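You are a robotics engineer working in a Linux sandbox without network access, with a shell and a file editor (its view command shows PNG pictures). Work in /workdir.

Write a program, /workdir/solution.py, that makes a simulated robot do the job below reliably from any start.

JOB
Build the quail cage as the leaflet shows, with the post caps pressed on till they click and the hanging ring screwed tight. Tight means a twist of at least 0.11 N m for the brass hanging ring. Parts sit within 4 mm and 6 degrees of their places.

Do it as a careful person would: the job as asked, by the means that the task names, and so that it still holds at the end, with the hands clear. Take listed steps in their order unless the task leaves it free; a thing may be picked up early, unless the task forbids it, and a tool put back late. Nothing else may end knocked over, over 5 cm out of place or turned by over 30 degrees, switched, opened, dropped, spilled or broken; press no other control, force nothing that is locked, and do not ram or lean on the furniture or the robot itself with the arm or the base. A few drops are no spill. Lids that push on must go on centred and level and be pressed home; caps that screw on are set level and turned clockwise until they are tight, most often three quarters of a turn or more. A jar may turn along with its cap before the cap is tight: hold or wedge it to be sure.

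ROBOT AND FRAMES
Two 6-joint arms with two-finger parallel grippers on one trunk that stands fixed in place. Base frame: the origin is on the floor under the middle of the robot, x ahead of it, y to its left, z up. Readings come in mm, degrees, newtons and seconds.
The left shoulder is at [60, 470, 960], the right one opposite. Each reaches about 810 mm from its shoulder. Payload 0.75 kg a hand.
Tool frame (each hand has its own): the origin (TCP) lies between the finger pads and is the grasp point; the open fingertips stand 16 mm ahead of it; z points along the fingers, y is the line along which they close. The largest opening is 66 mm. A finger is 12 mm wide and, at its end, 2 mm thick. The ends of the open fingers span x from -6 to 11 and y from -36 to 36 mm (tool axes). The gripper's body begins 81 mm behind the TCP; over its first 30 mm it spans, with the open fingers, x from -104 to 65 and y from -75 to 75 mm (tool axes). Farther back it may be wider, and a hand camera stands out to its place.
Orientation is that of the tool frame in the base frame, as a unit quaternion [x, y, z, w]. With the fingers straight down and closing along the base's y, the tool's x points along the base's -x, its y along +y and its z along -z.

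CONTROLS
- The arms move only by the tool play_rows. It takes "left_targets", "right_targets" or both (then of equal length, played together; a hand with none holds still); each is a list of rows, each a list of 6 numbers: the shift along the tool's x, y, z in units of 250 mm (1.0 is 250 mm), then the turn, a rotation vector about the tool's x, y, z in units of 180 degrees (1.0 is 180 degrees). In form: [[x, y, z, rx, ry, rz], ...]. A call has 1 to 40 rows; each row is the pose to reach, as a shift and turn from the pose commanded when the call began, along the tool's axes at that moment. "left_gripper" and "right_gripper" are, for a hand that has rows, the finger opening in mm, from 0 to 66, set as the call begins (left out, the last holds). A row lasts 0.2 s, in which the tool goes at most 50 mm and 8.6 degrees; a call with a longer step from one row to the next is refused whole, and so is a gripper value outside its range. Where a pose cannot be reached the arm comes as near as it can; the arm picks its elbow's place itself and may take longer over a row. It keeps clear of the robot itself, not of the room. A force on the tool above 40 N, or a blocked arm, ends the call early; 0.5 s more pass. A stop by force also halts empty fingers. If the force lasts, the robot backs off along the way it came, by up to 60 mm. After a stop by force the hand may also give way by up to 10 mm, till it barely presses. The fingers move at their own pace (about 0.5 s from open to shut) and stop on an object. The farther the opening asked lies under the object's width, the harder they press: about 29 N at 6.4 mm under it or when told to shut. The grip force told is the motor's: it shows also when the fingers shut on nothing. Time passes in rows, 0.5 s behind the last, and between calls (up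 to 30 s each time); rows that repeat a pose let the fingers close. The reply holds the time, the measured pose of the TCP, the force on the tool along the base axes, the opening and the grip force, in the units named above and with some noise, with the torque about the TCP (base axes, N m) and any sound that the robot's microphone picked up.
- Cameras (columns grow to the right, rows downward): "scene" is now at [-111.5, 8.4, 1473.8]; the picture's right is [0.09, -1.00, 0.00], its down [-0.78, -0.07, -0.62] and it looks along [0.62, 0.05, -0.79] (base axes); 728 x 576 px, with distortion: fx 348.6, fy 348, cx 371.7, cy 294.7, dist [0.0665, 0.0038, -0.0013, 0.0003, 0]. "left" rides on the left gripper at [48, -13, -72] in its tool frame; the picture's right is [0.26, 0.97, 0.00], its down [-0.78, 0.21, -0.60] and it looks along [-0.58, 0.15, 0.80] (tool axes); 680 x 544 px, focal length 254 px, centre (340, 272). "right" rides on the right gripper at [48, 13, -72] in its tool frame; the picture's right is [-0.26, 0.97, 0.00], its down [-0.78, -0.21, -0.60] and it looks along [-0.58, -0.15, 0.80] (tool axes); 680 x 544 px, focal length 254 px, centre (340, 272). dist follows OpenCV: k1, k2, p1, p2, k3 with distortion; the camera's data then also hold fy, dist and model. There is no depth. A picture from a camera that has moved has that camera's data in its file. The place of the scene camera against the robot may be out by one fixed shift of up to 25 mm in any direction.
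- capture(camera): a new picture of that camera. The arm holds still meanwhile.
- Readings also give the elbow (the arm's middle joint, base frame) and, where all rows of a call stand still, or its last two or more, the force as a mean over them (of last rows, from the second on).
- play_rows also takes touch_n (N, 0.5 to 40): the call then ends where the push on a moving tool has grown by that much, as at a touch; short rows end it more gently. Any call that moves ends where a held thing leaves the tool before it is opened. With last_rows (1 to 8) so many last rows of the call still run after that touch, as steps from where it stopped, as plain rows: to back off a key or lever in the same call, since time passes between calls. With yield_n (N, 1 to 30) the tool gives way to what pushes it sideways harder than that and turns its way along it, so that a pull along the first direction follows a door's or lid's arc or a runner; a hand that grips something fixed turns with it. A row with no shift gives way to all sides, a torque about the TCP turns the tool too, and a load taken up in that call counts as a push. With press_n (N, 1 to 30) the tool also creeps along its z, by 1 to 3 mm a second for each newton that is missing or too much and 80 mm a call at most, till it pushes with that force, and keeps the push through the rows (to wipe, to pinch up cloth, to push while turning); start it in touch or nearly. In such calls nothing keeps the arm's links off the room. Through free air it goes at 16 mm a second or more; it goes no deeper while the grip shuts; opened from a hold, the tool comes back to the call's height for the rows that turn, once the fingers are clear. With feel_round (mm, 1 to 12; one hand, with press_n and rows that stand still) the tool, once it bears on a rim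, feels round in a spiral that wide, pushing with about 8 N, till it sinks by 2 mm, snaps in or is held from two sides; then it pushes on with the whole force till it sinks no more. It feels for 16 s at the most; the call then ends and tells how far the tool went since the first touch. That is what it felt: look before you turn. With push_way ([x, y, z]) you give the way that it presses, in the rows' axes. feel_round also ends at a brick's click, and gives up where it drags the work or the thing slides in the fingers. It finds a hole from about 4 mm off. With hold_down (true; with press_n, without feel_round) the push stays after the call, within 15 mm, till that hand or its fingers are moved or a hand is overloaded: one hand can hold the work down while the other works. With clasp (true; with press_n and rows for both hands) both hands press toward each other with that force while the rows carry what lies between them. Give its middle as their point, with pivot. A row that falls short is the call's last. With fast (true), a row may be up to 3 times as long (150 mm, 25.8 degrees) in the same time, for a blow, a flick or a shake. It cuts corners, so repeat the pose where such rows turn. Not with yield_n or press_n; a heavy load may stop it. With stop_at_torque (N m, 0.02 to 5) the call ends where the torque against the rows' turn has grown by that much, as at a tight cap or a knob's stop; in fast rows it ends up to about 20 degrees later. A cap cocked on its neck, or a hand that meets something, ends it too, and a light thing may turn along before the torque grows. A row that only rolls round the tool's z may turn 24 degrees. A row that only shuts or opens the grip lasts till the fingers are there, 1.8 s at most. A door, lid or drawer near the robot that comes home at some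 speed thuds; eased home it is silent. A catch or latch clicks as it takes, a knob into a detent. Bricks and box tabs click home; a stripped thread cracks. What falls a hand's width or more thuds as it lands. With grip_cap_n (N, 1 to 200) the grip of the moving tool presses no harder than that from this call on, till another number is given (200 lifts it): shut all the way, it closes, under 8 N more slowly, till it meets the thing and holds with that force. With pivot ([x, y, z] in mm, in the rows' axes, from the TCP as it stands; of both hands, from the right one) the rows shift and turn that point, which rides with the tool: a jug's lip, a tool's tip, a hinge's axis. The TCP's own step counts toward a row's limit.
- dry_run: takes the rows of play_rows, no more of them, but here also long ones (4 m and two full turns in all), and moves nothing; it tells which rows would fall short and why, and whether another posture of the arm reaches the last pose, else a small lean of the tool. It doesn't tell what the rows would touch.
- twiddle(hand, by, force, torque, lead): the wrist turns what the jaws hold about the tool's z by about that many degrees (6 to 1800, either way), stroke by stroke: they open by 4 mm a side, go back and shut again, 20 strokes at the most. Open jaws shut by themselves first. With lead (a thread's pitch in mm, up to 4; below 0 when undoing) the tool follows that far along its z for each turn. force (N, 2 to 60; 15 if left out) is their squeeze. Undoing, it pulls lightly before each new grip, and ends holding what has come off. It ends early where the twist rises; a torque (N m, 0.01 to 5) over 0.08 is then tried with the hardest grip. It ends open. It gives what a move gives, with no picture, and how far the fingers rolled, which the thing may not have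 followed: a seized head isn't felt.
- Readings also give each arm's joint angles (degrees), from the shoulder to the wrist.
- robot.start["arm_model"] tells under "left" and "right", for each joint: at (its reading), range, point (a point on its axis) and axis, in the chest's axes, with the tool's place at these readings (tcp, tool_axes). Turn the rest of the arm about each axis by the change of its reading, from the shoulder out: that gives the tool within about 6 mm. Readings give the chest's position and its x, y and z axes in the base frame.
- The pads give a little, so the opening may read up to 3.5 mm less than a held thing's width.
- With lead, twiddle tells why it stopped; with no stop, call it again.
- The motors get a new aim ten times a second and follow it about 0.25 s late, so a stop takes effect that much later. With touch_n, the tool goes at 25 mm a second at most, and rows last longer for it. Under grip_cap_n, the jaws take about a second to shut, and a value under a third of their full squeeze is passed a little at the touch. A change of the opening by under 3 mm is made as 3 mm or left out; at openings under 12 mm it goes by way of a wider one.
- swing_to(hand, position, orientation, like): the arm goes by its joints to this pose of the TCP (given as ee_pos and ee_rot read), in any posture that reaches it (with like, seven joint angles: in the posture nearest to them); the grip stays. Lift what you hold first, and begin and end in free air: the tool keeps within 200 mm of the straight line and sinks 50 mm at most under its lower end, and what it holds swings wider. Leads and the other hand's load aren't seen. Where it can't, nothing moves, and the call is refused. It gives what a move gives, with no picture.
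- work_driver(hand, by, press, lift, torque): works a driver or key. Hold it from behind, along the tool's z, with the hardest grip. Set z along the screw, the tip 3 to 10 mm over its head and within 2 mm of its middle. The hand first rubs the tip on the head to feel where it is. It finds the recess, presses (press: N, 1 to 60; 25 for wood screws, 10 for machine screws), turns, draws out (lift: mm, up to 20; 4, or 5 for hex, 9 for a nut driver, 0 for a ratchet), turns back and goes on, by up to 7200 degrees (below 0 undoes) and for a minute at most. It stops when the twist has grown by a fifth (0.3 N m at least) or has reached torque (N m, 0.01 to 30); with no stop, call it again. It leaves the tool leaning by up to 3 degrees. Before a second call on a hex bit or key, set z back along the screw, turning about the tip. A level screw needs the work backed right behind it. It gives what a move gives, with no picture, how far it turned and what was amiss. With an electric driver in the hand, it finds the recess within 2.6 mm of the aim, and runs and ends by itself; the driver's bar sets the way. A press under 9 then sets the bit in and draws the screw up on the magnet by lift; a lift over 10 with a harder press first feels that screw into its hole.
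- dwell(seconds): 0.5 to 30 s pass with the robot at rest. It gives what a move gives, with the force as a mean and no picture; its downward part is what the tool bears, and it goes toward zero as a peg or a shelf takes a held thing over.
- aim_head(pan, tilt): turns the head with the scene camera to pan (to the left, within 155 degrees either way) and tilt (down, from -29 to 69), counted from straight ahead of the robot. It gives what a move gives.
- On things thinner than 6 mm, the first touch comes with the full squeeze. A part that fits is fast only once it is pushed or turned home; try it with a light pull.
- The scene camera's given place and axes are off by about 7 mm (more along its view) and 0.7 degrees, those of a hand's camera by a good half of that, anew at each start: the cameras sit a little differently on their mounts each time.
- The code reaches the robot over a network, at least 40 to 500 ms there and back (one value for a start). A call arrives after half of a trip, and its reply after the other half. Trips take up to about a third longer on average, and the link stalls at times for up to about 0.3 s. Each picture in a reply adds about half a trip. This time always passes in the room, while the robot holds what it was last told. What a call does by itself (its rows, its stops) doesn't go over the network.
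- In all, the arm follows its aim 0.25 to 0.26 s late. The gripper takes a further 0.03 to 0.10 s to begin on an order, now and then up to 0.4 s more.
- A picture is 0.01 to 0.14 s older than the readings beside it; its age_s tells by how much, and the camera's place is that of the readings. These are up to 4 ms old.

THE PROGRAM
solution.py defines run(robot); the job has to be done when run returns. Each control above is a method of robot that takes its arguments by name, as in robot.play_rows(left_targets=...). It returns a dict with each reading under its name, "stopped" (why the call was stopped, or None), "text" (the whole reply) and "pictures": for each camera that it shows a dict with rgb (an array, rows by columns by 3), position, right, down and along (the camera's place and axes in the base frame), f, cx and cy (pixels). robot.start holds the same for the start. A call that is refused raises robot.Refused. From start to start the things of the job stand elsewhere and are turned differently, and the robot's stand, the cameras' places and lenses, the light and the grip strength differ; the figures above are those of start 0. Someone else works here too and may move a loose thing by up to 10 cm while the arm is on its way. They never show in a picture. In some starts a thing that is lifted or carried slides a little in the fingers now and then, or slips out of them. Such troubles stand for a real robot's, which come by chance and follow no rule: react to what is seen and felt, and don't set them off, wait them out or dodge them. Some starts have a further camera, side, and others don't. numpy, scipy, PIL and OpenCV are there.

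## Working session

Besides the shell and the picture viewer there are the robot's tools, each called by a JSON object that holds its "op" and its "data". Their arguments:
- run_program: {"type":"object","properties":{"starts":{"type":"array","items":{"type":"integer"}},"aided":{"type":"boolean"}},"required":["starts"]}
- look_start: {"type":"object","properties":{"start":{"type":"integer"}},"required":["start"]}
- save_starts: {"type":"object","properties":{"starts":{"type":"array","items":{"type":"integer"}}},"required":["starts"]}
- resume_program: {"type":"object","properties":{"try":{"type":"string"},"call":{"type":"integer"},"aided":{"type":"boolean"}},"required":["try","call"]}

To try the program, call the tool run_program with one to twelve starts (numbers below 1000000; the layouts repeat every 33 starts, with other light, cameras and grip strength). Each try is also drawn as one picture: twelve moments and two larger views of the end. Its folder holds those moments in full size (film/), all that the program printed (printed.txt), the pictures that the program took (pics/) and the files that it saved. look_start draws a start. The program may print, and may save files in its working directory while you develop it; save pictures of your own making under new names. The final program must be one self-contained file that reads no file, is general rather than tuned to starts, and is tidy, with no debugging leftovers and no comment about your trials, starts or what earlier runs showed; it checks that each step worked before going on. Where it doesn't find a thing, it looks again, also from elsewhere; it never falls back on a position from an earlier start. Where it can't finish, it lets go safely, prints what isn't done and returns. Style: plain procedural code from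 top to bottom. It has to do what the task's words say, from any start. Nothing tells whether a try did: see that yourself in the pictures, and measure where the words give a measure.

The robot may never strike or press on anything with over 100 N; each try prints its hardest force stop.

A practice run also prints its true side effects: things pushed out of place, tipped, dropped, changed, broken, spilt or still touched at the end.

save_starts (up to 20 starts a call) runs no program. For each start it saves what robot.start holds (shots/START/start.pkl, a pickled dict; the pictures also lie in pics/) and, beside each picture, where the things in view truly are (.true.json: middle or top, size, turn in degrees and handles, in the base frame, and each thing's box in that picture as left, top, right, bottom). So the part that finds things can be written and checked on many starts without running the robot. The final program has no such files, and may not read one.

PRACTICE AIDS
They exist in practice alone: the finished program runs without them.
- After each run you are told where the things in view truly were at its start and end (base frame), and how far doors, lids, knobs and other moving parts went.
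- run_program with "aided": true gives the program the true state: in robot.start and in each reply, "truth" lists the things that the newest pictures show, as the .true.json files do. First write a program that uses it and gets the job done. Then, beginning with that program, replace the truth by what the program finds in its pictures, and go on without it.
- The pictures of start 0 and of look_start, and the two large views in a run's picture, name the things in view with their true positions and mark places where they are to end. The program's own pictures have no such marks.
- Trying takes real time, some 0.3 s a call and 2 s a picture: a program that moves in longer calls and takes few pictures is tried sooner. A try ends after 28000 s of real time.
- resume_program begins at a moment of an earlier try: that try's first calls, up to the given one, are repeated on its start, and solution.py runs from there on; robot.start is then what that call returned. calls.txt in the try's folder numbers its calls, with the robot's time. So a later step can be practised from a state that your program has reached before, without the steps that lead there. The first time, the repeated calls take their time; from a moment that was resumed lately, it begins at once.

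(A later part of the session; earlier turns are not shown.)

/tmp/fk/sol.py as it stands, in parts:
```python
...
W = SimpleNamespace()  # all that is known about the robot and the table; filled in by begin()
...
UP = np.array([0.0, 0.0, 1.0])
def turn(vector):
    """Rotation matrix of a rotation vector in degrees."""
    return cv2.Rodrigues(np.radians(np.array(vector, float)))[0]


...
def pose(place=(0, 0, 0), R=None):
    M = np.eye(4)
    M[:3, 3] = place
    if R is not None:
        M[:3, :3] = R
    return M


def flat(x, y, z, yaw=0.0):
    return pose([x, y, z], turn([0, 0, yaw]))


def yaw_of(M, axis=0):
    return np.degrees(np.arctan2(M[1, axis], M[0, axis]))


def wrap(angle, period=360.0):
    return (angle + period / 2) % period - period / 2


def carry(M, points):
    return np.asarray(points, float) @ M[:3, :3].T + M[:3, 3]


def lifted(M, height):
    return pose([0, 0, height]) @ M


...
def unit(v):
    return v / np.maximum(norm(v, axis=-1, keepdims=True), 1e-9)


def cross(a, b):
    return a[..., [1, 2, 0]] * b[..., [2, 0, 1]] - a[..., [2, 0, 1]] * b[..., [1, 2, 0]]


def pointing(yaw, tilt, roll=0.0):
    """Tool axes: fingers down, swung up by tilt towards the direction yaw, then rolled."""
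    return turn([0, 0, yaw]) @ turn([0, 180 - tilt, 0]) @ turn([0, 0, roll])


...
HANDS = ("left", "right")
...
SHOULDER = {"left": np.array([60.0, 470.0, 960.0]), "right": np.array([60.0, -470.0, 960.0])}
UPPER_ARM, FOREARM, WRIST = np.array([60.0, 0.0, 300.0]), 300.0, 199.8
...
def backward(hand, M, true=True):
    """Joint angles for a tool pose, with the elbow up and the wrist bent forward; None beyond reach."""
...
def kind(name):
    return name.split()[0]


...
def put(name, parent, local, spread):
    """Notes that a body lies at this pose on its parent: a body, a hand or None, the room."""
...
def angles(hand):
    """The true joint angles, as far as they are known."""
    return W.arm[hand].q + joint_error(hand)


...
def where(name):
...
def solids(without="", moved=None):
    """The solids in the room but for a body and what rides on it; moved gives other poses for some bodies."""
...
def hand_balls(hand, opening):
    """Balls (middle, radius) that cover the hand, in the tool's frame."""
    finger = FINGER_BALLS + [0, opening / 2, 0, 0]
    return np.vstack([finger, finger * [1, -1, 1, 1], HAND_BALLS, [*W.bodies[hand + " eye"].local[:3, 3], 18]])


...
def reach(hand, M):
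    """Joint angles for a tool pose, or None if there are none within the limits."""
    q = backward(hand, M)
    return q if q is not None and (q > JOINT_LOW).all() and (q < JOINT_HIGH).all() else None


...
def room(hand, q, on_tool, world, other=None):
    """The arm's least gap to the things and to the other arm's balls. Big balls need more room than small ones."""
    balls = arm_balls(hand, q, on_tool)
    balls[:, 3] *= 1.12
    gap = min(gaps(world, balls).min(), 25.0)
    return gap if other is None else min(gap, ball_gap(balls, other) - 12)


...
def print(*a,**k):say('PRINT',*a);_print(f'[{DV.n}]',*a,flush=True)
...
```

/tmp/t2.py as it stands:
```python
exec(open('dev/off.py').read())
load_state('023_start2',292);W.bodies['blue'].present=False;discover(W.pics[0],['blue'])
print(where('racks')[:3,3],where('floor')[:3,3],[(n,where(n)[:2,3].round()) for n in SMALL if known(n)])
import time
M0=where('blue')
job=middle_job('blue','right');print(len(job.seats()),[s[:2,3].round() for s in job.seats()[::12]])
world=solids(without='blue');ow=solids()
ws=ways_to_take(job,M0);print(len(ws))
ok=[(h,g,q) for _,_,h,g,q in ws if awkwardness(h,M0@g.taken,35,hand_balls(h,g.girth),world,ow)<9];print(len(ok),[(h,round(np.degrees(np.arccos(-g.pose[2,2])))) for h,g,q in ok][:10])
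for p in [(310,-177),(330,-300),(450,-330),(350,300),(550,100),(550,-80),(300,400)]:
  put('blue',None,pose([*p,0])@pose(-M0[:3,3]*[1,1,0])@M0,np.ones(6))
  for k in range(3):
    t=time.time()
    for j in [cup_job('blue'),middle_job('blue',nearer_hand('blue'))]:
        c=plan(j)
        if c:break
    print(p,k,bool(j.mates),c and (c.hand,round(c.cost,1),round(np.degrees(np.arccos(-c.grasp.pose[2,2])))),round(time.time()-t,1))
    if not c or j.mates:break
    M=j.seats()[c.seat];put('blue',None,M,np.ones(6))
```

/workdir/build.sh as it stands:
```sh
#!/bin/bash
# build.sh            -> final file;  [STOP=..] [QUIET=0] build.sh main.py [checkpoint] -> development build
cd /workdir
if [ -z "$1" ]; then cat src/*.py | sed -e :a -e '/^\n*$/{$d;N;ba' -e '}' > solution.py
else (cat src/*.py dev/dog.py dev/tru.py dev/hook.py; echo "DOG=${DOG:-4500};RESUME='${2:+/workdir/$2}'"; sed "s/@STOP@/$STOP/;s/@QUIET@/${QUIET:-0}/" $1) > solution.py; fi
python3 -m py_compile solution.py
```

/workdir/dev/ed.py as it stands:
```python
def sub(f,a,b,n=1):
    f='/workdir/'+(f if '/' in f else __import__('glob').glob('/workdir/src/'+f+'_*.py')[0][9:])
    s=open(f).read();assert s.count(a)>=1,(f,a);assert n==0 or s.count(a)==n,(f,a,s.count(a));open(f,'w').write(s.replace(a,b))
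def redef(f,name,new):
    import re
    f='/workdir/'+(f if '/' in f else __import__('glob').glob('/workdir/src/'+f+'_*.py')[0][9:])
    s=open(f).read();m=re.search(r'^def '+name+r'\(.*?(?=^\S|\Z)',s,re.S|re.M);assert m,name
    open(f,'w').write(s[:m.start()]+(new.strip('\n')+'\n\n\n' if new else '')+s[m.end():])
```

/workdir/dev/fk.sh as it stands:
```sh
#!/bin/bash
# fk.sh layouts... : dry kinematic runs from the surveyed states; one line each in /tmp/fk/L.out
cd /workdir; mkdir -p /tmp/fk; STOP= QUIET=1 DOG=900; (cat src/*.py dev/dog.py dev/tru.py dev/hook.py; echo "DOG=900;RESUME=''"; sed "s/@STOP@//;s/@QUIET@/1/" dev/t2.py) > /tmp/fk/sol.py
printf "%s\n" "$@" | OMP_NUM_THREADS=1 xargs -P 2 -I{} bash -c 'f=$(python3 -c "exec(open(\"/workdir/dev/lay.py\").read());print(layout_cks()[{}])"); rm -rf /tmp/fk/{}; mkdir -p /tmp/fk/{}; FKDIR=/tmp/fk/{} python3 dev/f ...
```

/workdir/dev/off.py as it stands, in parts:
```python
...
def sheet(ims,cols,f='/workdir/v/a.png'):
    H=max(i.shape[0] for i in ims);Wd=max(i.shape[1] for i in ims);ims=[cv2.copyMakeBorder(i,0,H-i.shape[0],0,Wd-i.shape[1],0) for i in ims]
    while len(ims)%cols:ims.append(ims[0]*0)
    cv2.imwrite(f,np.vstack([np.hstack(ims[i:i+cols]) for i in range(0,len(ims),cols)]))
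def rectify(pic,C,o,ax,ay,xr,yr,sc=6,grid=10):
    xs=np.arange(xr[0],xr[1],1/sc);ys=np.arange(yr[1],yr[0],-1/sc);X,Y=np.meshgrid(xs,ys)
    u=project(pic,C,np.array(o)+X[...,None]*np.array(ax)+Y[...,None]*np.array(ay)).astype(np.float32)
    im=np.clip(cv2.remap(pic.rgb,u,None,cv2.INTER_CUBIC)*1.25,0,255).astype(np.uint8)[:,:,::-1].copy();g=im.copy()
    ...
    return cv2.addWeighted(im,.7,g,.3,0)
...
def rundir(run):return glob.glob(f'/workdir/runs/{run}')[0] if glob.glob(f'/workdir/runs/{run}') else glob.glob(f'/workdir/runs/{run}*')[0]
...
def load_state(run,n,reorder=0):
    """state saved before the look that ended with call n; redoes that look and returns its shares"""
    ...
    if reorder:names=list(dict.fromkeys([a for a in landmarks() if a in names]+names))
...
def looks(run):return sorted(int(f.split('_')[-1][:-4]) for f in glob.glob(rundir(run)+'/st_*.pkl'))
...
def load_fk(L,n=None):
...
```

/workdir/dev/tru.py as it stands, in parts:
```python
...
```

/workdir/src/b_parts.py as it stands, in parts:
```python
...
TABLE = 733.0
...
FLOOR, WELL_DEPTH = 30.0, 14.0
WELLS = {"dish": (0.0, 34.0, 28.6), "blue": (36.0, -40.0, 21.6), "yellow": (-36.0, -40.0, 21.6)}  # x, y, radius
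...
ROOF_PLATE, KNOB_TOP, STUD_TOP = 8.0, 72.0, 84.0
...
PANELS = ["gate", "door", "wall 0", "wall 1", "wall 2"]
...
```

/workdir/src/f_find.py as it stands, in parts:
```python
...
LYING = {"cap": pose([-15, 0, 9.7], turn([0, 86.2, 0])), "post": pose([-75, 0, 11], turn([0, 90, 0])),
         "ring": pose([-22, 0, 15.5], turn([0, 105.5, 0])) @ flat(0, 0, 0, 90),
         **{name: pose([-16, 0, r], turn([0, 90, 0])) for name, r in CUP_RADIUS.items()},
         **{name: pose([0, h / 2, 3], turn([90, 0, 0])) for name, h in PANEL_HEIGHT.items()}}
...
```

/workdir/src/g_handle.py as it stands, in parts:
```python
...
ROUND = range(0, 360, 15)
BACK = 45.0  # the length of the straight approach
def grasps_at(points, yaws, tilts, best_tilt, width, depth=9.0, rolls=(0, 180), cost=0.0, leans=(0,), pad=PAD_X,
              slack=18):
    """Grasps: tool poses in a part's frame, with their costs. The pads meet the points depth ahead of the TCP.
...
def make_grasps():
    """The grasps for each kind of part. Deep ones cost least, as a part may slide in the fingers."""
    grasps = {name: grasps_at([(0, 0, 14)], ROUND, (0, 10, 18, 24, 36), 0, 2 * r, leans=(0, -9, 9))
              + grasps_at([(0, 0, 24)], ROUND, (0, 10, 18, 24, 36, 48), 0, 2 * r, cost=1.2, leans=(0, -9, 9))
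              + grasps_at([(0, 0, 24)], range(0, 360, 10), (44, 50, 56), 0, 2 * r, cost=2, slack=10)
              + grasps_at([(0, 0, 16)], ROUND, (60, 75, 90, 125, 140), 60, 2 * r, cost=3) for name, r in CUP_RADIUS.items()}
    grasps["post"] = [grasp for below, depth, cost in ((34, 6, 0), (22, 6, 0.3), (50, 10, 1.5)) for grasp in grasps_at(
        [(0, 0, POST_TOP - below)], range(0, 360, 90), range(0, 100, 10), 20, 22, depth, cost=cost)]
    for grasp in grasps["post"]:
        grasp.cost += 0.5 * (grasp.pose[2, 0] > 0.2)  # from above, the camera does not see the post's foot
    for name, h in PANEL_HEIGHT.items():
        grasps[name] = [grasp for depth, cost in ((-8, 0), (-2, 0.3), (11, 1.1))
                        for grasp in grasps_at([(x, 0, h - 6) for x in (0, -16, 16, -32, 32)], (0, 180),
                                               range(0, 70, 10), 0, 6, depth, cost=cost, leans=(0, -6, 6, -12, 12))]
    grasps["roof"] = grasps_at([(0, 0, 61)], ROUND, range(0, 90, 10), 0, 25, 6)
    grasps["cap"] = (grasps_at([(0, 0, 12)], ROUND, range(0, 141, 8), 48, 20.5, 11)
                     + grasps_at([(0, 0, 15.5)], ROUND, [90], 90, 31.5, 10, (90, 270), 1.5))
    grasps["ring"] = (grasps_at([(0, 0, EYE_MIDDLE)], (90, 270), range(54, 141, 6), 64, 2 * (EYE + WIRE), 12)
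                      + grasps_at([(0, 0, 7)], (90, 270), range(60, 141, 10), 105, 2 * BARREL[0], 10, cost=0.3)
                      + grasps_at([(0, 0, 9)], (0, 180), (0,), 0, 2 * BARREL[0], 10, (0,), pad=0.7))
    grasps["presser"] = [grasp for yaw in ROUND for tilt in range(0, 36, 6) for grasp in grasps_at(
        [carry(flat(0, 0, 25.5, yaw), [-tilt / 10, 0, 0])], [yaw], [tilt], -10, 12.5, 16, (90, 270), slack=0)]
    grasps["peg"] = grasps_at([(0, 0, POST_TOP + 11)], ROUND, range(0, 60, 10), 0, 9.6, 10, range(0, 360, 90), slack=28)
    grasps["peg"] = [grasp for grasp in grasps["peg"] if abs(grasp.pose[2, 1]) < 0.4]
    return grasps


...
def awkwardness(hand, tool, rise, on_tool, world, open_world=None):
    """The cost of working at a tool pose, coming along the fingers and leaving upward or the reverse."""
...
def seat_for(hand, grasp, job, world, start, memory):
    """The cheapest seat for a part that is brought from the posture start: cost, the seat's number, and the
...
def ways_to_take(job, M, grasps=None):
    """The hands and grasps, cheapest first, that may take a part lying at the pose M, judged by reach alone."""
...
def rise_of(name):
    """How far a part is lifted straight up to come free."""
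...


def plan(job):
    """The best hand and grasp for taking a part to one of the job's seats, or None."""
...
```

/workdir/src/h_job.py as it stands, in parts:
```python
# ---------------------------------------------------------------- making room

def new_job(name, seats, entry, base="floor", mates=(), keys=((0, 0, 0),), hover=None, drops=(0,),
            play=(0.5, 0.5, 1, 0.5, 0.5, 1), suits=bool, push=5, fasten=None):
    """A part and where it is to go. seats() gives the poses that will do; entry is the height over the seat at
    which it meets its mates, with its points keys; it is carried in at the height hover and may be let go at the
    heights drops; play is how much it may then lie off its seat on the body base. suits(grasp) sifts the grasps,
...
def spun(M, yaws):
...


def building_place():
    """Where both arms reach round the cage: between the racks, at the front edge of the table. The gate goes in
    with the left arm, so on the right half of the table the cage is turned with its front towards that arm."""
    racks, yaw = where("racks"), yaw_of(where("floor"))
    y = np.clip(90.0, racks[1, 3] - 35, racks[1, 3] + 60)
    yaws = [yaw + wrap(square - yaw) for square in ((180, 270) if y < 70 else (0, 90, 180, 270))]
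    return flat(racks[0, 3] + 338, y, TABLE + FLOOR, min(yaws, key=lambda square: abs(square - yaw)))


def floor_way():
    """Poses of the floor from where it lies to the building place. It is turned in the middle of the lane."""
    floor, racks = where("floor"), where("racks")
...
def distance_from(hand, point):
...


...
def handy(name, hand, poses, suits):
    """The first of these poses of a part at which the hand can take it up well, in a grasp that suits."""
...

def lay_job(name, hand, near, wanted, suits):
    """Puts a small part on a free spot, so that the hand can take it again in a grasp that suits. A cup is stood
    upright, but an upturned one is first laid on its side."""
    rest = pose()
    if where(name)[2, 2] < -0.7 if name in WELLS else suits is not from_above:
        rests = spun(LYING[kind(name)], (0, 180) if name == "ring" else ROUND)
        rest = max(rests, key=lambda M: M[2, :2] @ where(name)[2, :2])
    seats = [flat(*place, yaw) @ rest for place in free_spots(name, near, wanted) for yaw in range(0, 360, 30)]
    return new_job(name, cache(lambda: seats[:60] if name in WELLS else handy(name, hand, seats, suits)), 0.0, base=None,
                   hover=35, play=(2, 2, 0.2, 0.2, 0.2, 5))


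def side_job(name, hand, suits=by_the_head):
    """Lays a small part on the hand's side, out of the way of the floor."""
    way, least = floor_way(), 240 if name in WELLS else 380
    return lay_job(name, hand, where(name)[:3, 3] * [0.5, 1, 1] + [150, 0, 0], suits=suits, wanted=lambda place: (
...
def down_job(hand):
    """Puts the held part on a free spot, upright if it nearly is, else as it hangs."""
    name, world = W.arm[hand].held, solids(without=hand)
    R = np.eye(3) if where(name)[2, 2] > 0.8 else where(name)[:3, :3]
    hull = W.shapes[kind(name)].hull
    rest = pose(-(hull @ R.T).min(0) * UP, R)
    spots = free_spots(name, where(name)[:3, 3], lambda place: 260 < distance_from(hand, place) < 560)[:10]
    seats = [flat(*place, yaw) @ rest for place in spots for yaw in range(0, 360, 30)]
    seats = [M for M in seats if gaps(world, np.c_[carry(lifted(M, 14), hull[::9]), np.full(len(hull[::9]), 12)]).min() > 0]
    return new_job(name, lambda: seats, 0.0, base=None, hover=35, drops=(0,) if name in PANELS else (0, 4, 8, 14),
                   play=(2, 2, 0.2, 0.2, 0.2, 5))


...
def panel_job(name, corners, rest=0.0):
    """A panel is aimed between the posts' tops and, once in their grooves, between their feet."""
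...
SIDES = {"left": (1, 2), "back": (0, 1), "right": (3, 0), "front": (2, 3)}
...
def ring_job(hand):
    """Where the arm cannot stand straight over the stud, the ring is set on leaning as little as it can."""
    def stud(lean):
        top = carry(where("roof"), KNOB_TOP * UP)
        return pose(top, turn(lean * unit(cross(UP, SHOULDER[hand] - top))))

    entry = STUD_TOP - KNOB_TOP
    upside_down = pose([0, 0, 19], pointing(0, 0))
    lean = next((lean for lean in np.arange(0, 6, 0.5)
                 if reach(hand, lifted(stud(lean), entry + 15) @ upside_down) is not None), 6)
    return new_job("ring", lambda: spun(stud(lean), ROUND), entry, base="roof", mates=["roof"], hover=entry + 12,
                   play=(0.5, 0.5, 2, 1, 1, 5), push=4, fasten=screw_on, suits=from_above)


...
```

```bash
cd /workdir && cat > /tmp/e4.py <<'EOF'
exec(open('dev/ed.py').read())
redef('h','lay_job','''
def lay_job(name, hand, near, wanted, suits):
    """Puts a small part on a free spot, so that the hand can take it again in a grasp that suits. A cup is stood
    upright, but an upturned one is first laid on its side."""
    rests, tilt = [pose()], where(name)[2, :3]
    if name in WELLS and tilt[2] < -0.7:
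        rests = spun(LYING[name], range(0, 360, 30))
    if name not in WELLS and suits is not from_above:
        rests = spun(LYING[kind(name)], (0, 180) if name == "ring" else ROUND)
        rests = [max(rests, key=lambda M: M[2, :2] @ tilt[:2])]
    seats = [flat(*place, yaw) @ rest
             for place in free_spots(name, near, wanted) for yaw in range(0, 360, 30) for rest in rests]
    best = cache(lambda: seats[:60 * len(rests)] if name in WELLS else handy(name, hand, seats, suits))
    return new_job(name, best, 0.0, base=None, hover=35, play=ON_TABLE)
''')
sub('h','''drops=(0,) if name in PANELS else (0, 4, 8, 14),
                   play=(2, 2, 0.2, 0.2, 0.2, 5))''','''drops=(0,) if name in PANELS else (0, 4, 8, 14),
                   play=ON_TABLE)''')
sub('h','''# ---------------------------------------------------------------- making room

''','''# ---------------------------------------------------------------- making room

ON_TABLE = (2, 2, 0.2, 0.2, 0.2, 5)  # how far a part may lie from where it was let go


''')
EOF
python3 /tmp/e4.py; timeout 500 python3 /tmp/t2.py
```

```text
[ -3.96  -7.36 732.95] [337.22  57.47 762.39] [('dish', array([337.,  23.])), ('blue', array([ 310., -177.])), ('yellow', array([436., 453.])), ('ring', array([282., 284.])), ('cap 0', array([590., 475.])), ('cap 1', array([ 307., -464.])), ('cap 2', array([ 311., -233.])), ('cap 3', array([ 497., -582.]))]
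720 [array([ 280., -107.]), array([ 282., -115.]), array([ 288., -121.]), array([ 296., -123.]), array([ 304., -121.]), array([ 310., -115.]), array([ 312., -107.]), array([310., -99.]), array([304., -93.]), array([296., -91.]), array([288., -93.]), array([282., -99.]), array([ 280., -167.]), array([ 282., -175.]), array([ 288., -181.]), array([ 296., -183.]), array([ 304., -181.]), array([ 310., -175.]), array([ 312., -167.]), array([ 310., -159.]), array([ 304., -153.]), array([ 296., -151.]), array([ 288., -153.]), array([ 282., -159.]), array([480.,  -7.]), array([482., -15.]), array([488., -21.]), array([496., -23.]), array([504., -21.]), array([510., -15.]), array([512.,  -7.]), array([510.,   1.]), array([504.,   7.]), array([496.,   9.]), array([488.,   7.]), array([482.,   1.]), array([460., -87.]), array([462., -95.]), array([ 468., -101.]), array([ 476., -103.]), array([ 484., -101.]), array([490., -95.]), array([492., -87.]), array([490., -79.]), array([484., -73.]), array([476., -71.]), array([468., -73.]), array([462., -79.]), array([520., -47.]), array([522., -55.]), array([528., -61.]), array([536., -63.]), array([544., -61.]), array([550., -55.]), array([552., -47.]), array([550., -39.]), array([544., -33.]), array([536., -31.]), array([528., -33.]), array([522., -39.])]
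109
13 [('right', 140), ('right', 140), ('right', 140), ('right', 140), ('right', 140), ('right', 140), ('right', 140), ('right', 140), ('left', 140), ('left', 140)]
(310, -177) 0 False ('right', np.float64(5.8), 140) 1.1
(310, -177) 1 True ('left', np.float64(3.5), 48) 0.3
(330, -300) 0 False ('right', np.float64(5.3), 125) 1.3
(330, -300) 1 True ('right', np.float64(3.3), 48) 0.4
(450, -330) 0 False None 0.2
(350, 300) 0 False ('left', np.float64(6.3), 140) 0.5
(350, 300) 1 False None 0.1
(550, 100) 0 False ('left', np.float64(6.7), 140) 0.4
(550, 100) 1 True ('left', np.float64(4.5), 56) 0.7
(550, -80) 0 False ('right', np.float64(5.9), 140) 0.6
(550, -80) 1 True ('left', np.float64(3.5), 48) 0.3
(300, 400) 0 False ('left', np.float64(5.6), 125) 1.2
(300, 400) 1 True ('left', np.float64(3.0), 48) 0.3
```

```bash
cd /workdir && cat > /tmp/t3.py <<'EOF'
exec(open('dev/off.py').read())
load_fk(1)
print(W.placed,where('floor')[:3,3],yaw_of(where('floor')),where('racks')[:3,3],W.post_at)
for w in PANELS:
  if w in W.placed:continue
  print(w,where(w)[:3,3].round())
  for s in SIDES:
    j=panel_job(w,SIDES[s]);c=plan(j);print('   ',s,j.seats()[0][:3,3].round(),c and (c.hand,round(c.cost,2),c.drop))
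j=panel_job('wall 0',SIDES['right']);name='wall 0'
M, world, open_world = where(name), solids(without=name), solids()
n={}
for least,cost,hand,grasp,q in ways_to_take(j,M):
    a=awkwardness(hand, M @ grasp.taken, rise_of(name), hand_balls(hand, grasp.girth), world,open_world)
    n[hand,a<99]=n.get((hand,a<99),0)+1
print(n)
for hand in HANDS:
  ok=[]
  for g in W.grasps['wall']:
    c=seat_for(hand,g,j,world,angles(hand),{})
    if c[0]<99:ok.append((round(c[0],1),round(np.degrees(np.arccos(-g.pose[2,2]))),g.point[0],c[2]))
  print(hand,len(ok),sorted(set(ok))[:6])
EOF
timeout 500 python3 /tmp/t3.py
```

```text
['floor', 'dish', 'blue', 'yellow', 'post 0', 'post 1', 'post 2', 'post 3', 'wall 2'] [394.26   6.18 763.  ] 179.98142918460255 [ 56.21 -54.04 733.06] {2: 'post 0', 3: 'post 1', 1: 'post 2', 0: 'post 3'}
gate [415. 206. 739.]
    left [479.   6. 763.] ('left', np.float64(5.37), 64)
    back [394. -79. 763.] None
    right [309.   6. 763.] ('left', np.float64(2.97), 64)
    front [394.  91. 763.] ('left', np.float64(2.96), 64)
door [476. 205. 739.]
    left [479.   6. 763.] ('left', np.float64(4.08), 32)
    back [394. -79. 763.] ('left', np.float64(5.52), 56)
    right [309.   6. 763.] ('left', np.float64(1.59), 0)
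    front [394.  91. 763.] ('left', np.float64(1.36), 16)
wall 0 [536. 206. 739.]
    left [479.   6. 763.] ('left', np.float64(2.22), 0)
    back [394. -79. 763.] None
    right [309.   6. 763.] ('left', np.float64(0.67), 0)
    front [394.  91. 763.] ('left', np.float64(0.57), 0)
wall 1 [596. 204. 739.]
    left [479.   6. 763.] ('left', np.float64(2.22), 0)
    back [394. -79. 763.] None
    right [309.   6. 763.] ('left', np.float64(1.01), 0)
    front [394.  91. 763.] ('left', np.float64(0.96), 0)
{('left', np.True_): 1179, ('left', False): 365}
left 1880 [(np.float64(0.2), 10, np.float64(-32.0), 0), (np.float64(0.2), 10, np.float64(32.0), 0), (np.float64(0.2), 20, np.float64(-32.0), 0), (np.float64(0.2), 20, np.float64(-16.0), 0), (np.float64(0.2), 20, np.float64(0.0), 0), (np.float64(0.2), 20, np.float64(16.0), 0)]
right 1820 [(np.float64(0.2), 10, np.float64(-32.0), 0), (np.float64(0.2), 10, np.float64(32.0), 0), (np.float64(0.2), 20, np.float64(-32.0), 0), (np.float64(0.2), 20, np.float64(-16.0), 0), (np.float64(0.2), 20, np.float64(0.0), 0), (np.float64(0.2), 20, np.float64(16.0), 0)]
```

```bash
cd /workdir && cat > /tmp/t3.py <<'EOF'
exec(open('dev/off.py').read())
load_fk(1)
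j=panel_job('wall 0',SIDES['back']);name='wall 0';h=139;print(j.hover,j.entry,WRIST)
M, world, open_world = where(name), solids(without=name), solids()
for depth in (-8,11):
 for x in (0,-32,-48,-60):
  row=[]
  for tilt in range(0,90,10):
    best=None
    for g in grasps_at([(x,0,h-6),(-x,0,h-6)],(0,180),[tilt],0,6,depth):
      for s in j.seats():
        hs=[hv for hv in range(0,200,6) if reach('left',lifted(s@g.pose,hv)) is not None]
        if hs:
          ds=[d for d in range(0,120,8) if room('left',reach('left',lifted(s@g.pose,d)) if reach('left',lifted(s@g.pose,d)) is not None else angles('left')*0+[0,60,90,0,90,0],hand_balls('left',g.ajar),world)>1 and d in range(min(hs),max(hs)+1)]
          best=max(best or (0,0),(max(hs),-min(ds or [999])))
    row.append(best and f'{best[0]}/{-best[1]}')
  print(depth,x,row)
EOF
timeout 500 python3 /tmp/t3.py
```

```text
178.0 140.0 199.8
-8 0 [None, None, None, None, '48/16', '102/32', '150/48', '192/72', '198/88']
-8 -32 [None, None, None, '36/0', '90/0', '132/0', '174/0', '198/8', '198/16']
-8 -48 [None, None, None, '54/0', '102/0', '144/0', '186/8', '198/16', '198/16']
-8 -60 [None, None, '18/8', '66/8', '114/8', '150/16', '192/16', '198/16', '198/16']
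11 0 [None, None, None, None, '48/0', '102/0', '156/16', '198/24', '198/48']
11 -32 [None, None, None, '30/0', '84/0', '132/0', '174/0', '198/8', '198/16']
11 -48 [None, None, None, '48/0', '96/0', '138/0', '180/8', '198/8', '198/16']
11 -60 [None, None, '6/0', '60/0', '108/8', '150/8', '186/16', '198/16', '198/16']
```

```bash
cd /workdir && python3 - <<'EOF'
exec(open('dev/ed.py').read())
sub('g','range(0, 70, 10), 0, 6, depth','range(0, 80, 10), 0, 6, depth')
EOF
time dev/fk.sh 1 7; tail -3 /tmp/fk/1.out /tmp/fk/7.out; grep "^\[.*plan \(wall\|gate\|door\)" /tmp/fk/1/log.txt | cut -c1-150
```

```text
[341 479s] plan wall 2 ('left', 3.9, 'tilt', 40, 'w', 6, array([ 32.,   0., 133.]), 'drop', 0)
[341 479s] plan wall 2 ('left', 6.27, 'tilt', 70, 'w', 6, array([ 32.,   0., 133.]), 'drop', 16)
[341 479s] plan wall 2 ('left', 3.91, 'tilt', 30, 'w', 6, array([ 16.,   0., 133.]), 'drop', 0)
[341 479s] plan wall 2 ('left', 3.9, 'tilt', 40, 'w', 6, array([ 32.,   0., 133.]), 'drop', 0)
[384 553s] plan wall 1 ('left', 4.3, 'tilt', 70, 'w', 6, array([ 32.,   0., 133.]), 'drop', 16)
[384 553s] plan wall 1 ('left', 1.01, 'tilt', 20, 'w', 6, array([  0.,   0., 133.]), 'drop', 0)
[384 553s] plan wall 0 ('left', 4.18, 'tilt', 70, 'w', 6, array([ 32.,   0., 133.]), 'drop', 16)
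[427 637s] plan wall 1 ('left', 1.01, 'tilt', 20, 'w', 6, array([  0.,   0., 133.]), 'drop', 0)
[470 709s] plan gate ('left', 2.96, 'tilt', 0, 'w', 6, array([ 0.,  0., 40.]), 'drop', 64)
[506 762s] plan door ('left', 0.37, 'tilt', 0, 'w', 6, array([ 0.,  0., 86.]), 'drop', 0)
real	1m20.554s
user	2m19.561s
sys	0m0.779s
tail: option used in invalid context -- 3
```

```bash
cd /workdir && for l in 1 7; do tail -n 2 /tmp/fk/$l.out; done; QUIET=1 DOG=9000 ./build.sh dev/t2.py && python3 -m pyflakes solution.py 2>/dev/null | head; python3 -c "import ast;ast.parse(open('solution.py').read())"; tail -n 30 dev/t2.py
```

```text
[882] STOPPED AS no grasp brings the ring to its place
[885] FINISHED
[837] FINISHED
def dev_build(STOP):
    if 'floor' not in W.placed:
        make_room();attempt(draw_floor);W.placed.append('floor')
    if STOP=='floor':return
    if STOP!='ring':
        for name in WELLS:
            if name not in W.placed:attempt(place_cup,name)
    for _ in range(4-len(W.post_at)):attempt(place_post)
    if STOP!='ring':
        for side in list(SIDES)[sum(name in W.placed for name in PANELS):3]:attempt(place_wall,side)
        for job in (panel_job("gate",SIDES["front"]),panel_job("door",SIDES["front"],PANEL_HEIGHT["gate"])):
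            if job.name not in W.placed:attempt(place,job)
    if 'roof' not in W.placed:attempt(place_roof)
    W.clicks=0
    if STOP!='ring':
        for _ in range(4-len(W.capped)):attempt(place_cap)
    attempt(place_ring)
def dev_run(robot):
    STOP=os.environ.get('STOP','@STOP@');DV.quiet=@QUIET@
    if not RESUME:
        begin(robot);attempt(survey)
        for h in HANDS:say(h,W.x[W.arm[h].offset],W.x[W.bodies[h+' base'].block],W.x[W.bodies[h+' eye'].block])
        say('racks',where('racks')[:2,3],'floor',where('floor')[:2,3],round(yaw_of(where('floor'))),'site',W.site[:2,3],round(yaw_of(W.site)))
    if STOP=='survey':return
    try:dev_build(STOP)
    except Trouble as t:print('STOPPED AS',t);say(traceback.format_exc())
    for hand in sorted(HANDS, key=lambda side: not W.arm[side].held):withdraw(hand)
```

```bash
cd /workdir && cat > /tmp/t3.py <<'EOF'
exec(open('dev/off.py').read())
load_fk(1)
print(W.placed[-3:],where('roof')[:3,3],where('ring')[:3,3],where('ring')[2,2])
entry=12
for hand in HANDS:
  top=carry(where('roof'),KNOB_TOP*UP);print(hand,top,distance_from(hand,top))
  for lean in np.arange(0,14,1.):
    s=pose(top, turn(lean * unit(cross(UP, SHOULDER[hand] - top))))
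    T=s@pose([0,0,19],pointing(0,0))
    print(lean,[None if (q:=backward(hand,lifted(T,h))) is None else round(q[2]) for h in (0,12,17,24,27,35)],[None if (q:=backward(hand,T@pose([0,0,-h]))) is None else round(q[2]) for h in (30,45)])
EOF
timeout 500 python3 /tmp/t3.py;  grep -n "ring" /tmp/fk/1/log.txt | grep -v look | tail -12 | cut -c1-160
```

```text
['cap 1', 'cap 0', 'cap 2'] [394.26   6.18 903.  ] [496.08 346.1  733.  ] 1.0
left [394.26   6.18 975.  ] 571.7156139753919
0.0 [None, None, None, None, None, None] [None, None]
1.0 [None, None, None, None, None, None] [None, None]
2.0 [None, None, None, None, None, None] [None, None]
3.0 [None, None, None, None, None, None] [None, None]
4.0 [21, None, None, None, None, None] [None, None]
5.0 [27, 18, None, None, None, None] [None, None]
6.0 [32, 26, 22, None, None, None] [14, None]
7.0 [35, 30, 28, 23, 21, None] [25, None]
8.0 [38, 34, 32, 29, 27, 21] [30, 24]
9.0 [41, 38, 36, 33, 32, 27] [35, 30]
10.0 [44, 40, 39, 36, 35, 32] [38, 34]
11.0 [46, 43, 42, 39, 38, 35] [41, 38]
12.0 [49, 46, 44, 42, 41, 38] [44, 42]
13.0 [51, 48, 47, 45, 44, 41] [47, 45]
right [394.26   6.18 975.  ] 581.7829895751833
0.0 [None, None, None, None, None, None] [None, None]
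1.0 [None, None, None, None, None, None] [None, None]
2.0 [None, None, None, None, None, None] [None, None]
3.0 [None, None, None, None, None, None] [None, None]
4.0 [None, None, None, None, None, None] [None, None]
5.0 [18, None, None, None, None, None] [None, None]
6.0 [26, None, None, None, None, None] [None, None]
7.0 [30, 24, 20, None, None, None] [None, None]
8.0 [34, 29, 26, 21, 18, None] [24, None]
9.0 [37, 33, 31, 27, 26, 18] [30, 23]
10.0 [40, 37, 35, 32, 30, 26] [34, 30]
11.0 [43, 40, 38, 35, 34, 31] [38, 34]
12.0 [46, 42, 41, 39, 37, 34] [41, 38]
13.0 [48, 45, 43, 41, 40, 38] [44, 41]
466:[863 1291s] plan ring None
467:[863 1291s] PRINT Trying again: no grasp brings the ring to its place
469:[864 1292s] plan ring None
470:[864 1292s] plan ring ('left', 0.33, 'tilt', 60, 'w', 33.2, array([ 0. ,  0. , 31.3]), 'drop', 0)
480:[882 1313s] plan ring None
481:[882 1313s] PRINT STOPPED AS no grasp brings the ring to its place
487:    attempt(place_ring)
493:  File "/tmp/fk/sol.py", line 2496, in place_ring
494:    deliver("ring", lambda: [ring_job(hand), side_job("ring", hand, from_above), side_job("ring", hand),
496:                             middle_job("ring", hand), rescue_job("ring")])
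499:    raise Trouble(f"no grasp brings the {name} to its place")
500:Trouble: no grasp brings the ring to its place
```

```bash
cd /workdir && cat > /tmp/t3.py <<'EOF'
exec(open('dev/off.py').read())
load_state('023_start8',looks('023_start8')[0])
d=rundir('023_start8')
ims=[]
for n in looks('023_start8')[1:7]:
    load_state('023_start8',n);pic=W.pics[0];R=where('racks')
    ims.append(rectify(pic,where(pic.eye),R[:3,3],[0,-1,0],[1,0,0],(-200,200),(160,360),1.5,20))
sheet(ims,2)
EOF
timeout 500 python3 /tmp/t3.py
```

```text
(no output)
```

View /workdir/v/a.png

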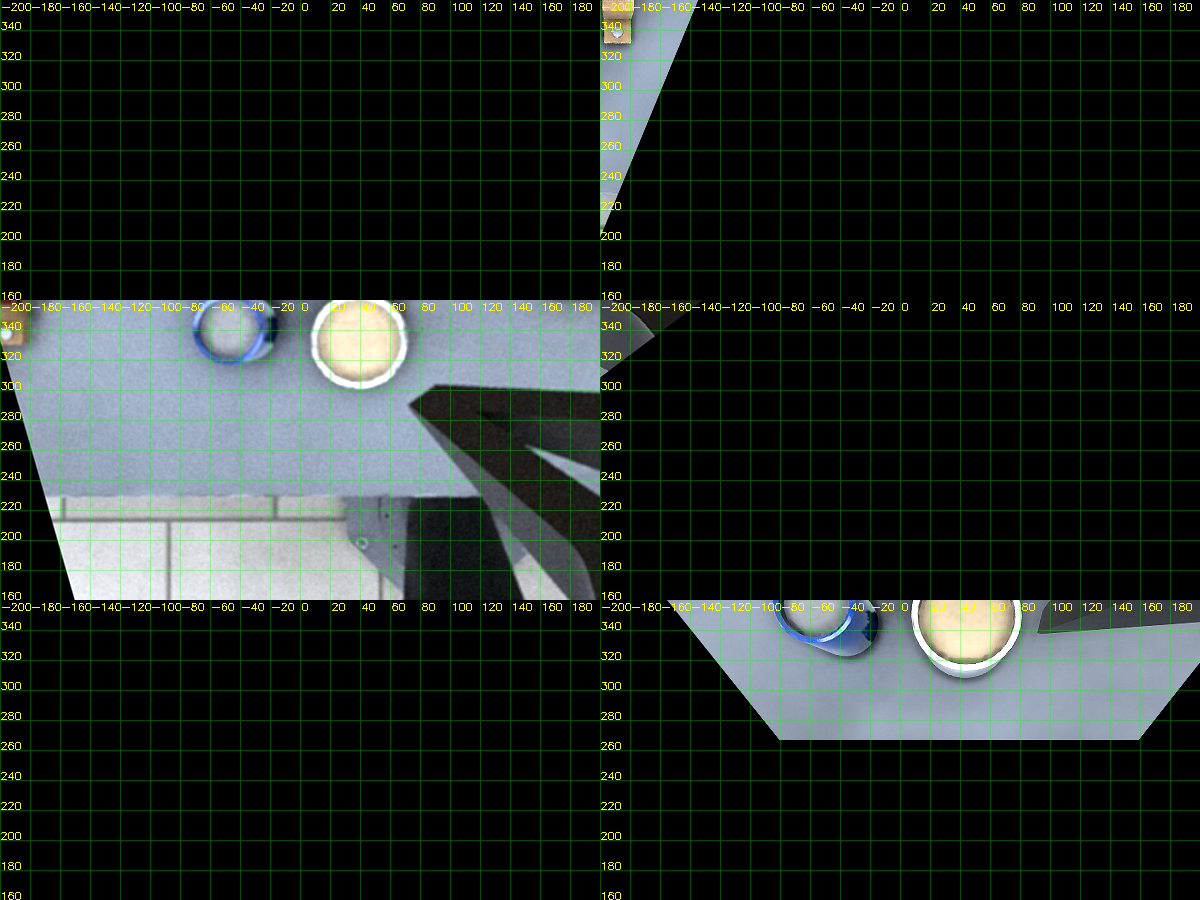

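```bash
cd /workdir && cat > /tmp/e5.py <<'EOF'
exec(open('dev/ed.py').read())
redef('h','building_place','''
def building_place():
    """Where both arms reach round the cage: between the racks, at the front edge of the table. The gate goes in
    with the left arm, so on the right half of the table the cage is turned with its front towards that arm."""
    racks, yaw = where("racks"), yaw_of(where("floor"))
    place = np.array([racks[0, 3] + 338, np.clip(90.0, racks[1, 3] - 35, racks[1, 3] + 60), TABLE + FLOOR])
    if distance_from("left", place) > 548:
        place += [-15, 6, 0]
    yaws = [yaw + wrap(square - yaw) for square in ((180, 270) if place[1] < 70 else (0, 90, 180, 270))]
    return flat(*place, min(yaws, key=lambda square: abs(square - yaw)))
''')
sub('h','''np.arange(0, 6, 0.5)
                 if reach(hand, lifted(stud(lean), entry + 15) @ upside_down) is not None), 6)''','''np.arange(0, 8, 0.5)
                 if reach(hand, lifted(stud(lean), entry + 21) @ upside_down) is not None), 8)''')
EOF
python3 /tmp/e5.py; grep -n "site" dev/fake.py | head; cat > /tmp/t3.py <<'EOF'
exec(open('dev/off.py').read())
load_fk(1)
for x,y in ((379,12),(385,8),(373,12),(388,50),(394,45)):
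  put('floor',None,flat(x,y,763,180),np.zeros(6))
  j=ring_job('left');s=j.seats()[0];c=plan(j);print(x,y,np.degrees(np.arccos(s[2,2])).round(1),c and c.cost)
EOF
timeout 500 python3 /tmp/t3.py
```

```text
379 12 5.0 None
385 8 6.5 2.976427105589639
373 12 4.0 None
388 50 0.0 2.8113595915549663
394 45 0.5 None
```

```bash
cd /workdir && cat > /tmp/e5.py <<'EOF'
exec(open('dev/ed.py').read())
redef('h','ring_job','''
def ring_job(hand):
    """Where the arm cannot stand straight over the stud, the ring is set on leaning as little as it can."""
    top, entry = carry(where("roof"), KNOB_TOP * UP), STUD_TOP - KNOB_TOP
    for lean in np.arange(0, 9, 0.5):
        seat = pose(top, turn(lean * unit(cross(UP, SHOULDER[hand] - top))))
        if reach(hand, seat @ pose([0, 0, 21 + BACK], pointing(0, 0))) is not None:
            break
    return new_job("ring", lambda: spun(seat, ROUND), entry, base="roof", mates=["roof"], hover=entry + 12,
                   play=(0.5, 0.5, 2, 1, 1, 5), push=4, fasten=screw_on, suits=from_above)
''')
EOF
python3 /tmp/e5.py; timeout 500 python3 /tmp/t3.py;  QUIET=1 DOG=9000 ./build.sh dev/t2.py
```

```text
379 12 5.5 2.5818939201157516
385 8 7.0 2.4921107112672
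373 12 5.0 2.5004971874753226
388 50 0.5 2.5682133032427807
394 45 2.0 2.572947379525255
```

```bash
cd /workdir && cat > /tmp/e5.py <<'EOF'
exec(open('dev/ed.py').read())
redef('h','ring_job','''
def ring_job(hand):
    """Where the arm cannot stand straight over the stud, the ring is set on leaning as little as it can."""
    def stud(lean):
        top = carry(where("roof"), KNOB_TOP * UP)
        return pose(top, turn(lean * unit(cross(UP, SHOULDER[hand] - top))))

    entry, highest = STUD_TOP - KNOB_TOP, pose([0, 0, 21 + BACK], pointing(0, 0))
    lean = next((lean for lean in np.arange(0, 8, 0.5) if reach(hand, stud(lean) @ highest) is not None), 8)
    return new_job("ring", lambda: spun(stud(lean), ROUND), entry, base="roof", mates=["roof"], hover=entry + 12,
                   play=(0.5, 0.5, 2, 1, 1, 5), push=4, fasten=screw_on, suits=from_above)
''')
EOF
python3 /tmp/e5.py; timeout 500 python3 /tmp/t3.py; TROUBLE=1 dev/fk.sh 3 10; for l in 3 10; do tail -n 4 /tmp/fk/$l.out; done; QUIET=1 DOG=9000 ./build.sh dev/t2.py
```

```text
379 12 5.5 2.5818939201157516
385 8 7.0 2.4921107112672
373 12 5.0 2.5004971874753226
388 50 0.5 2.5682133032427807
394 45 2.0 2.572947379525255
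[719] Trying again: test cap 0
[935] Trying again: test ring
[935] Trying again: test ring
[1015] FINISHED
[722] Trying again: test cap 1
[936] Trying again: test ring
[936] Trying again: test ring
[1015] FINISHED
```

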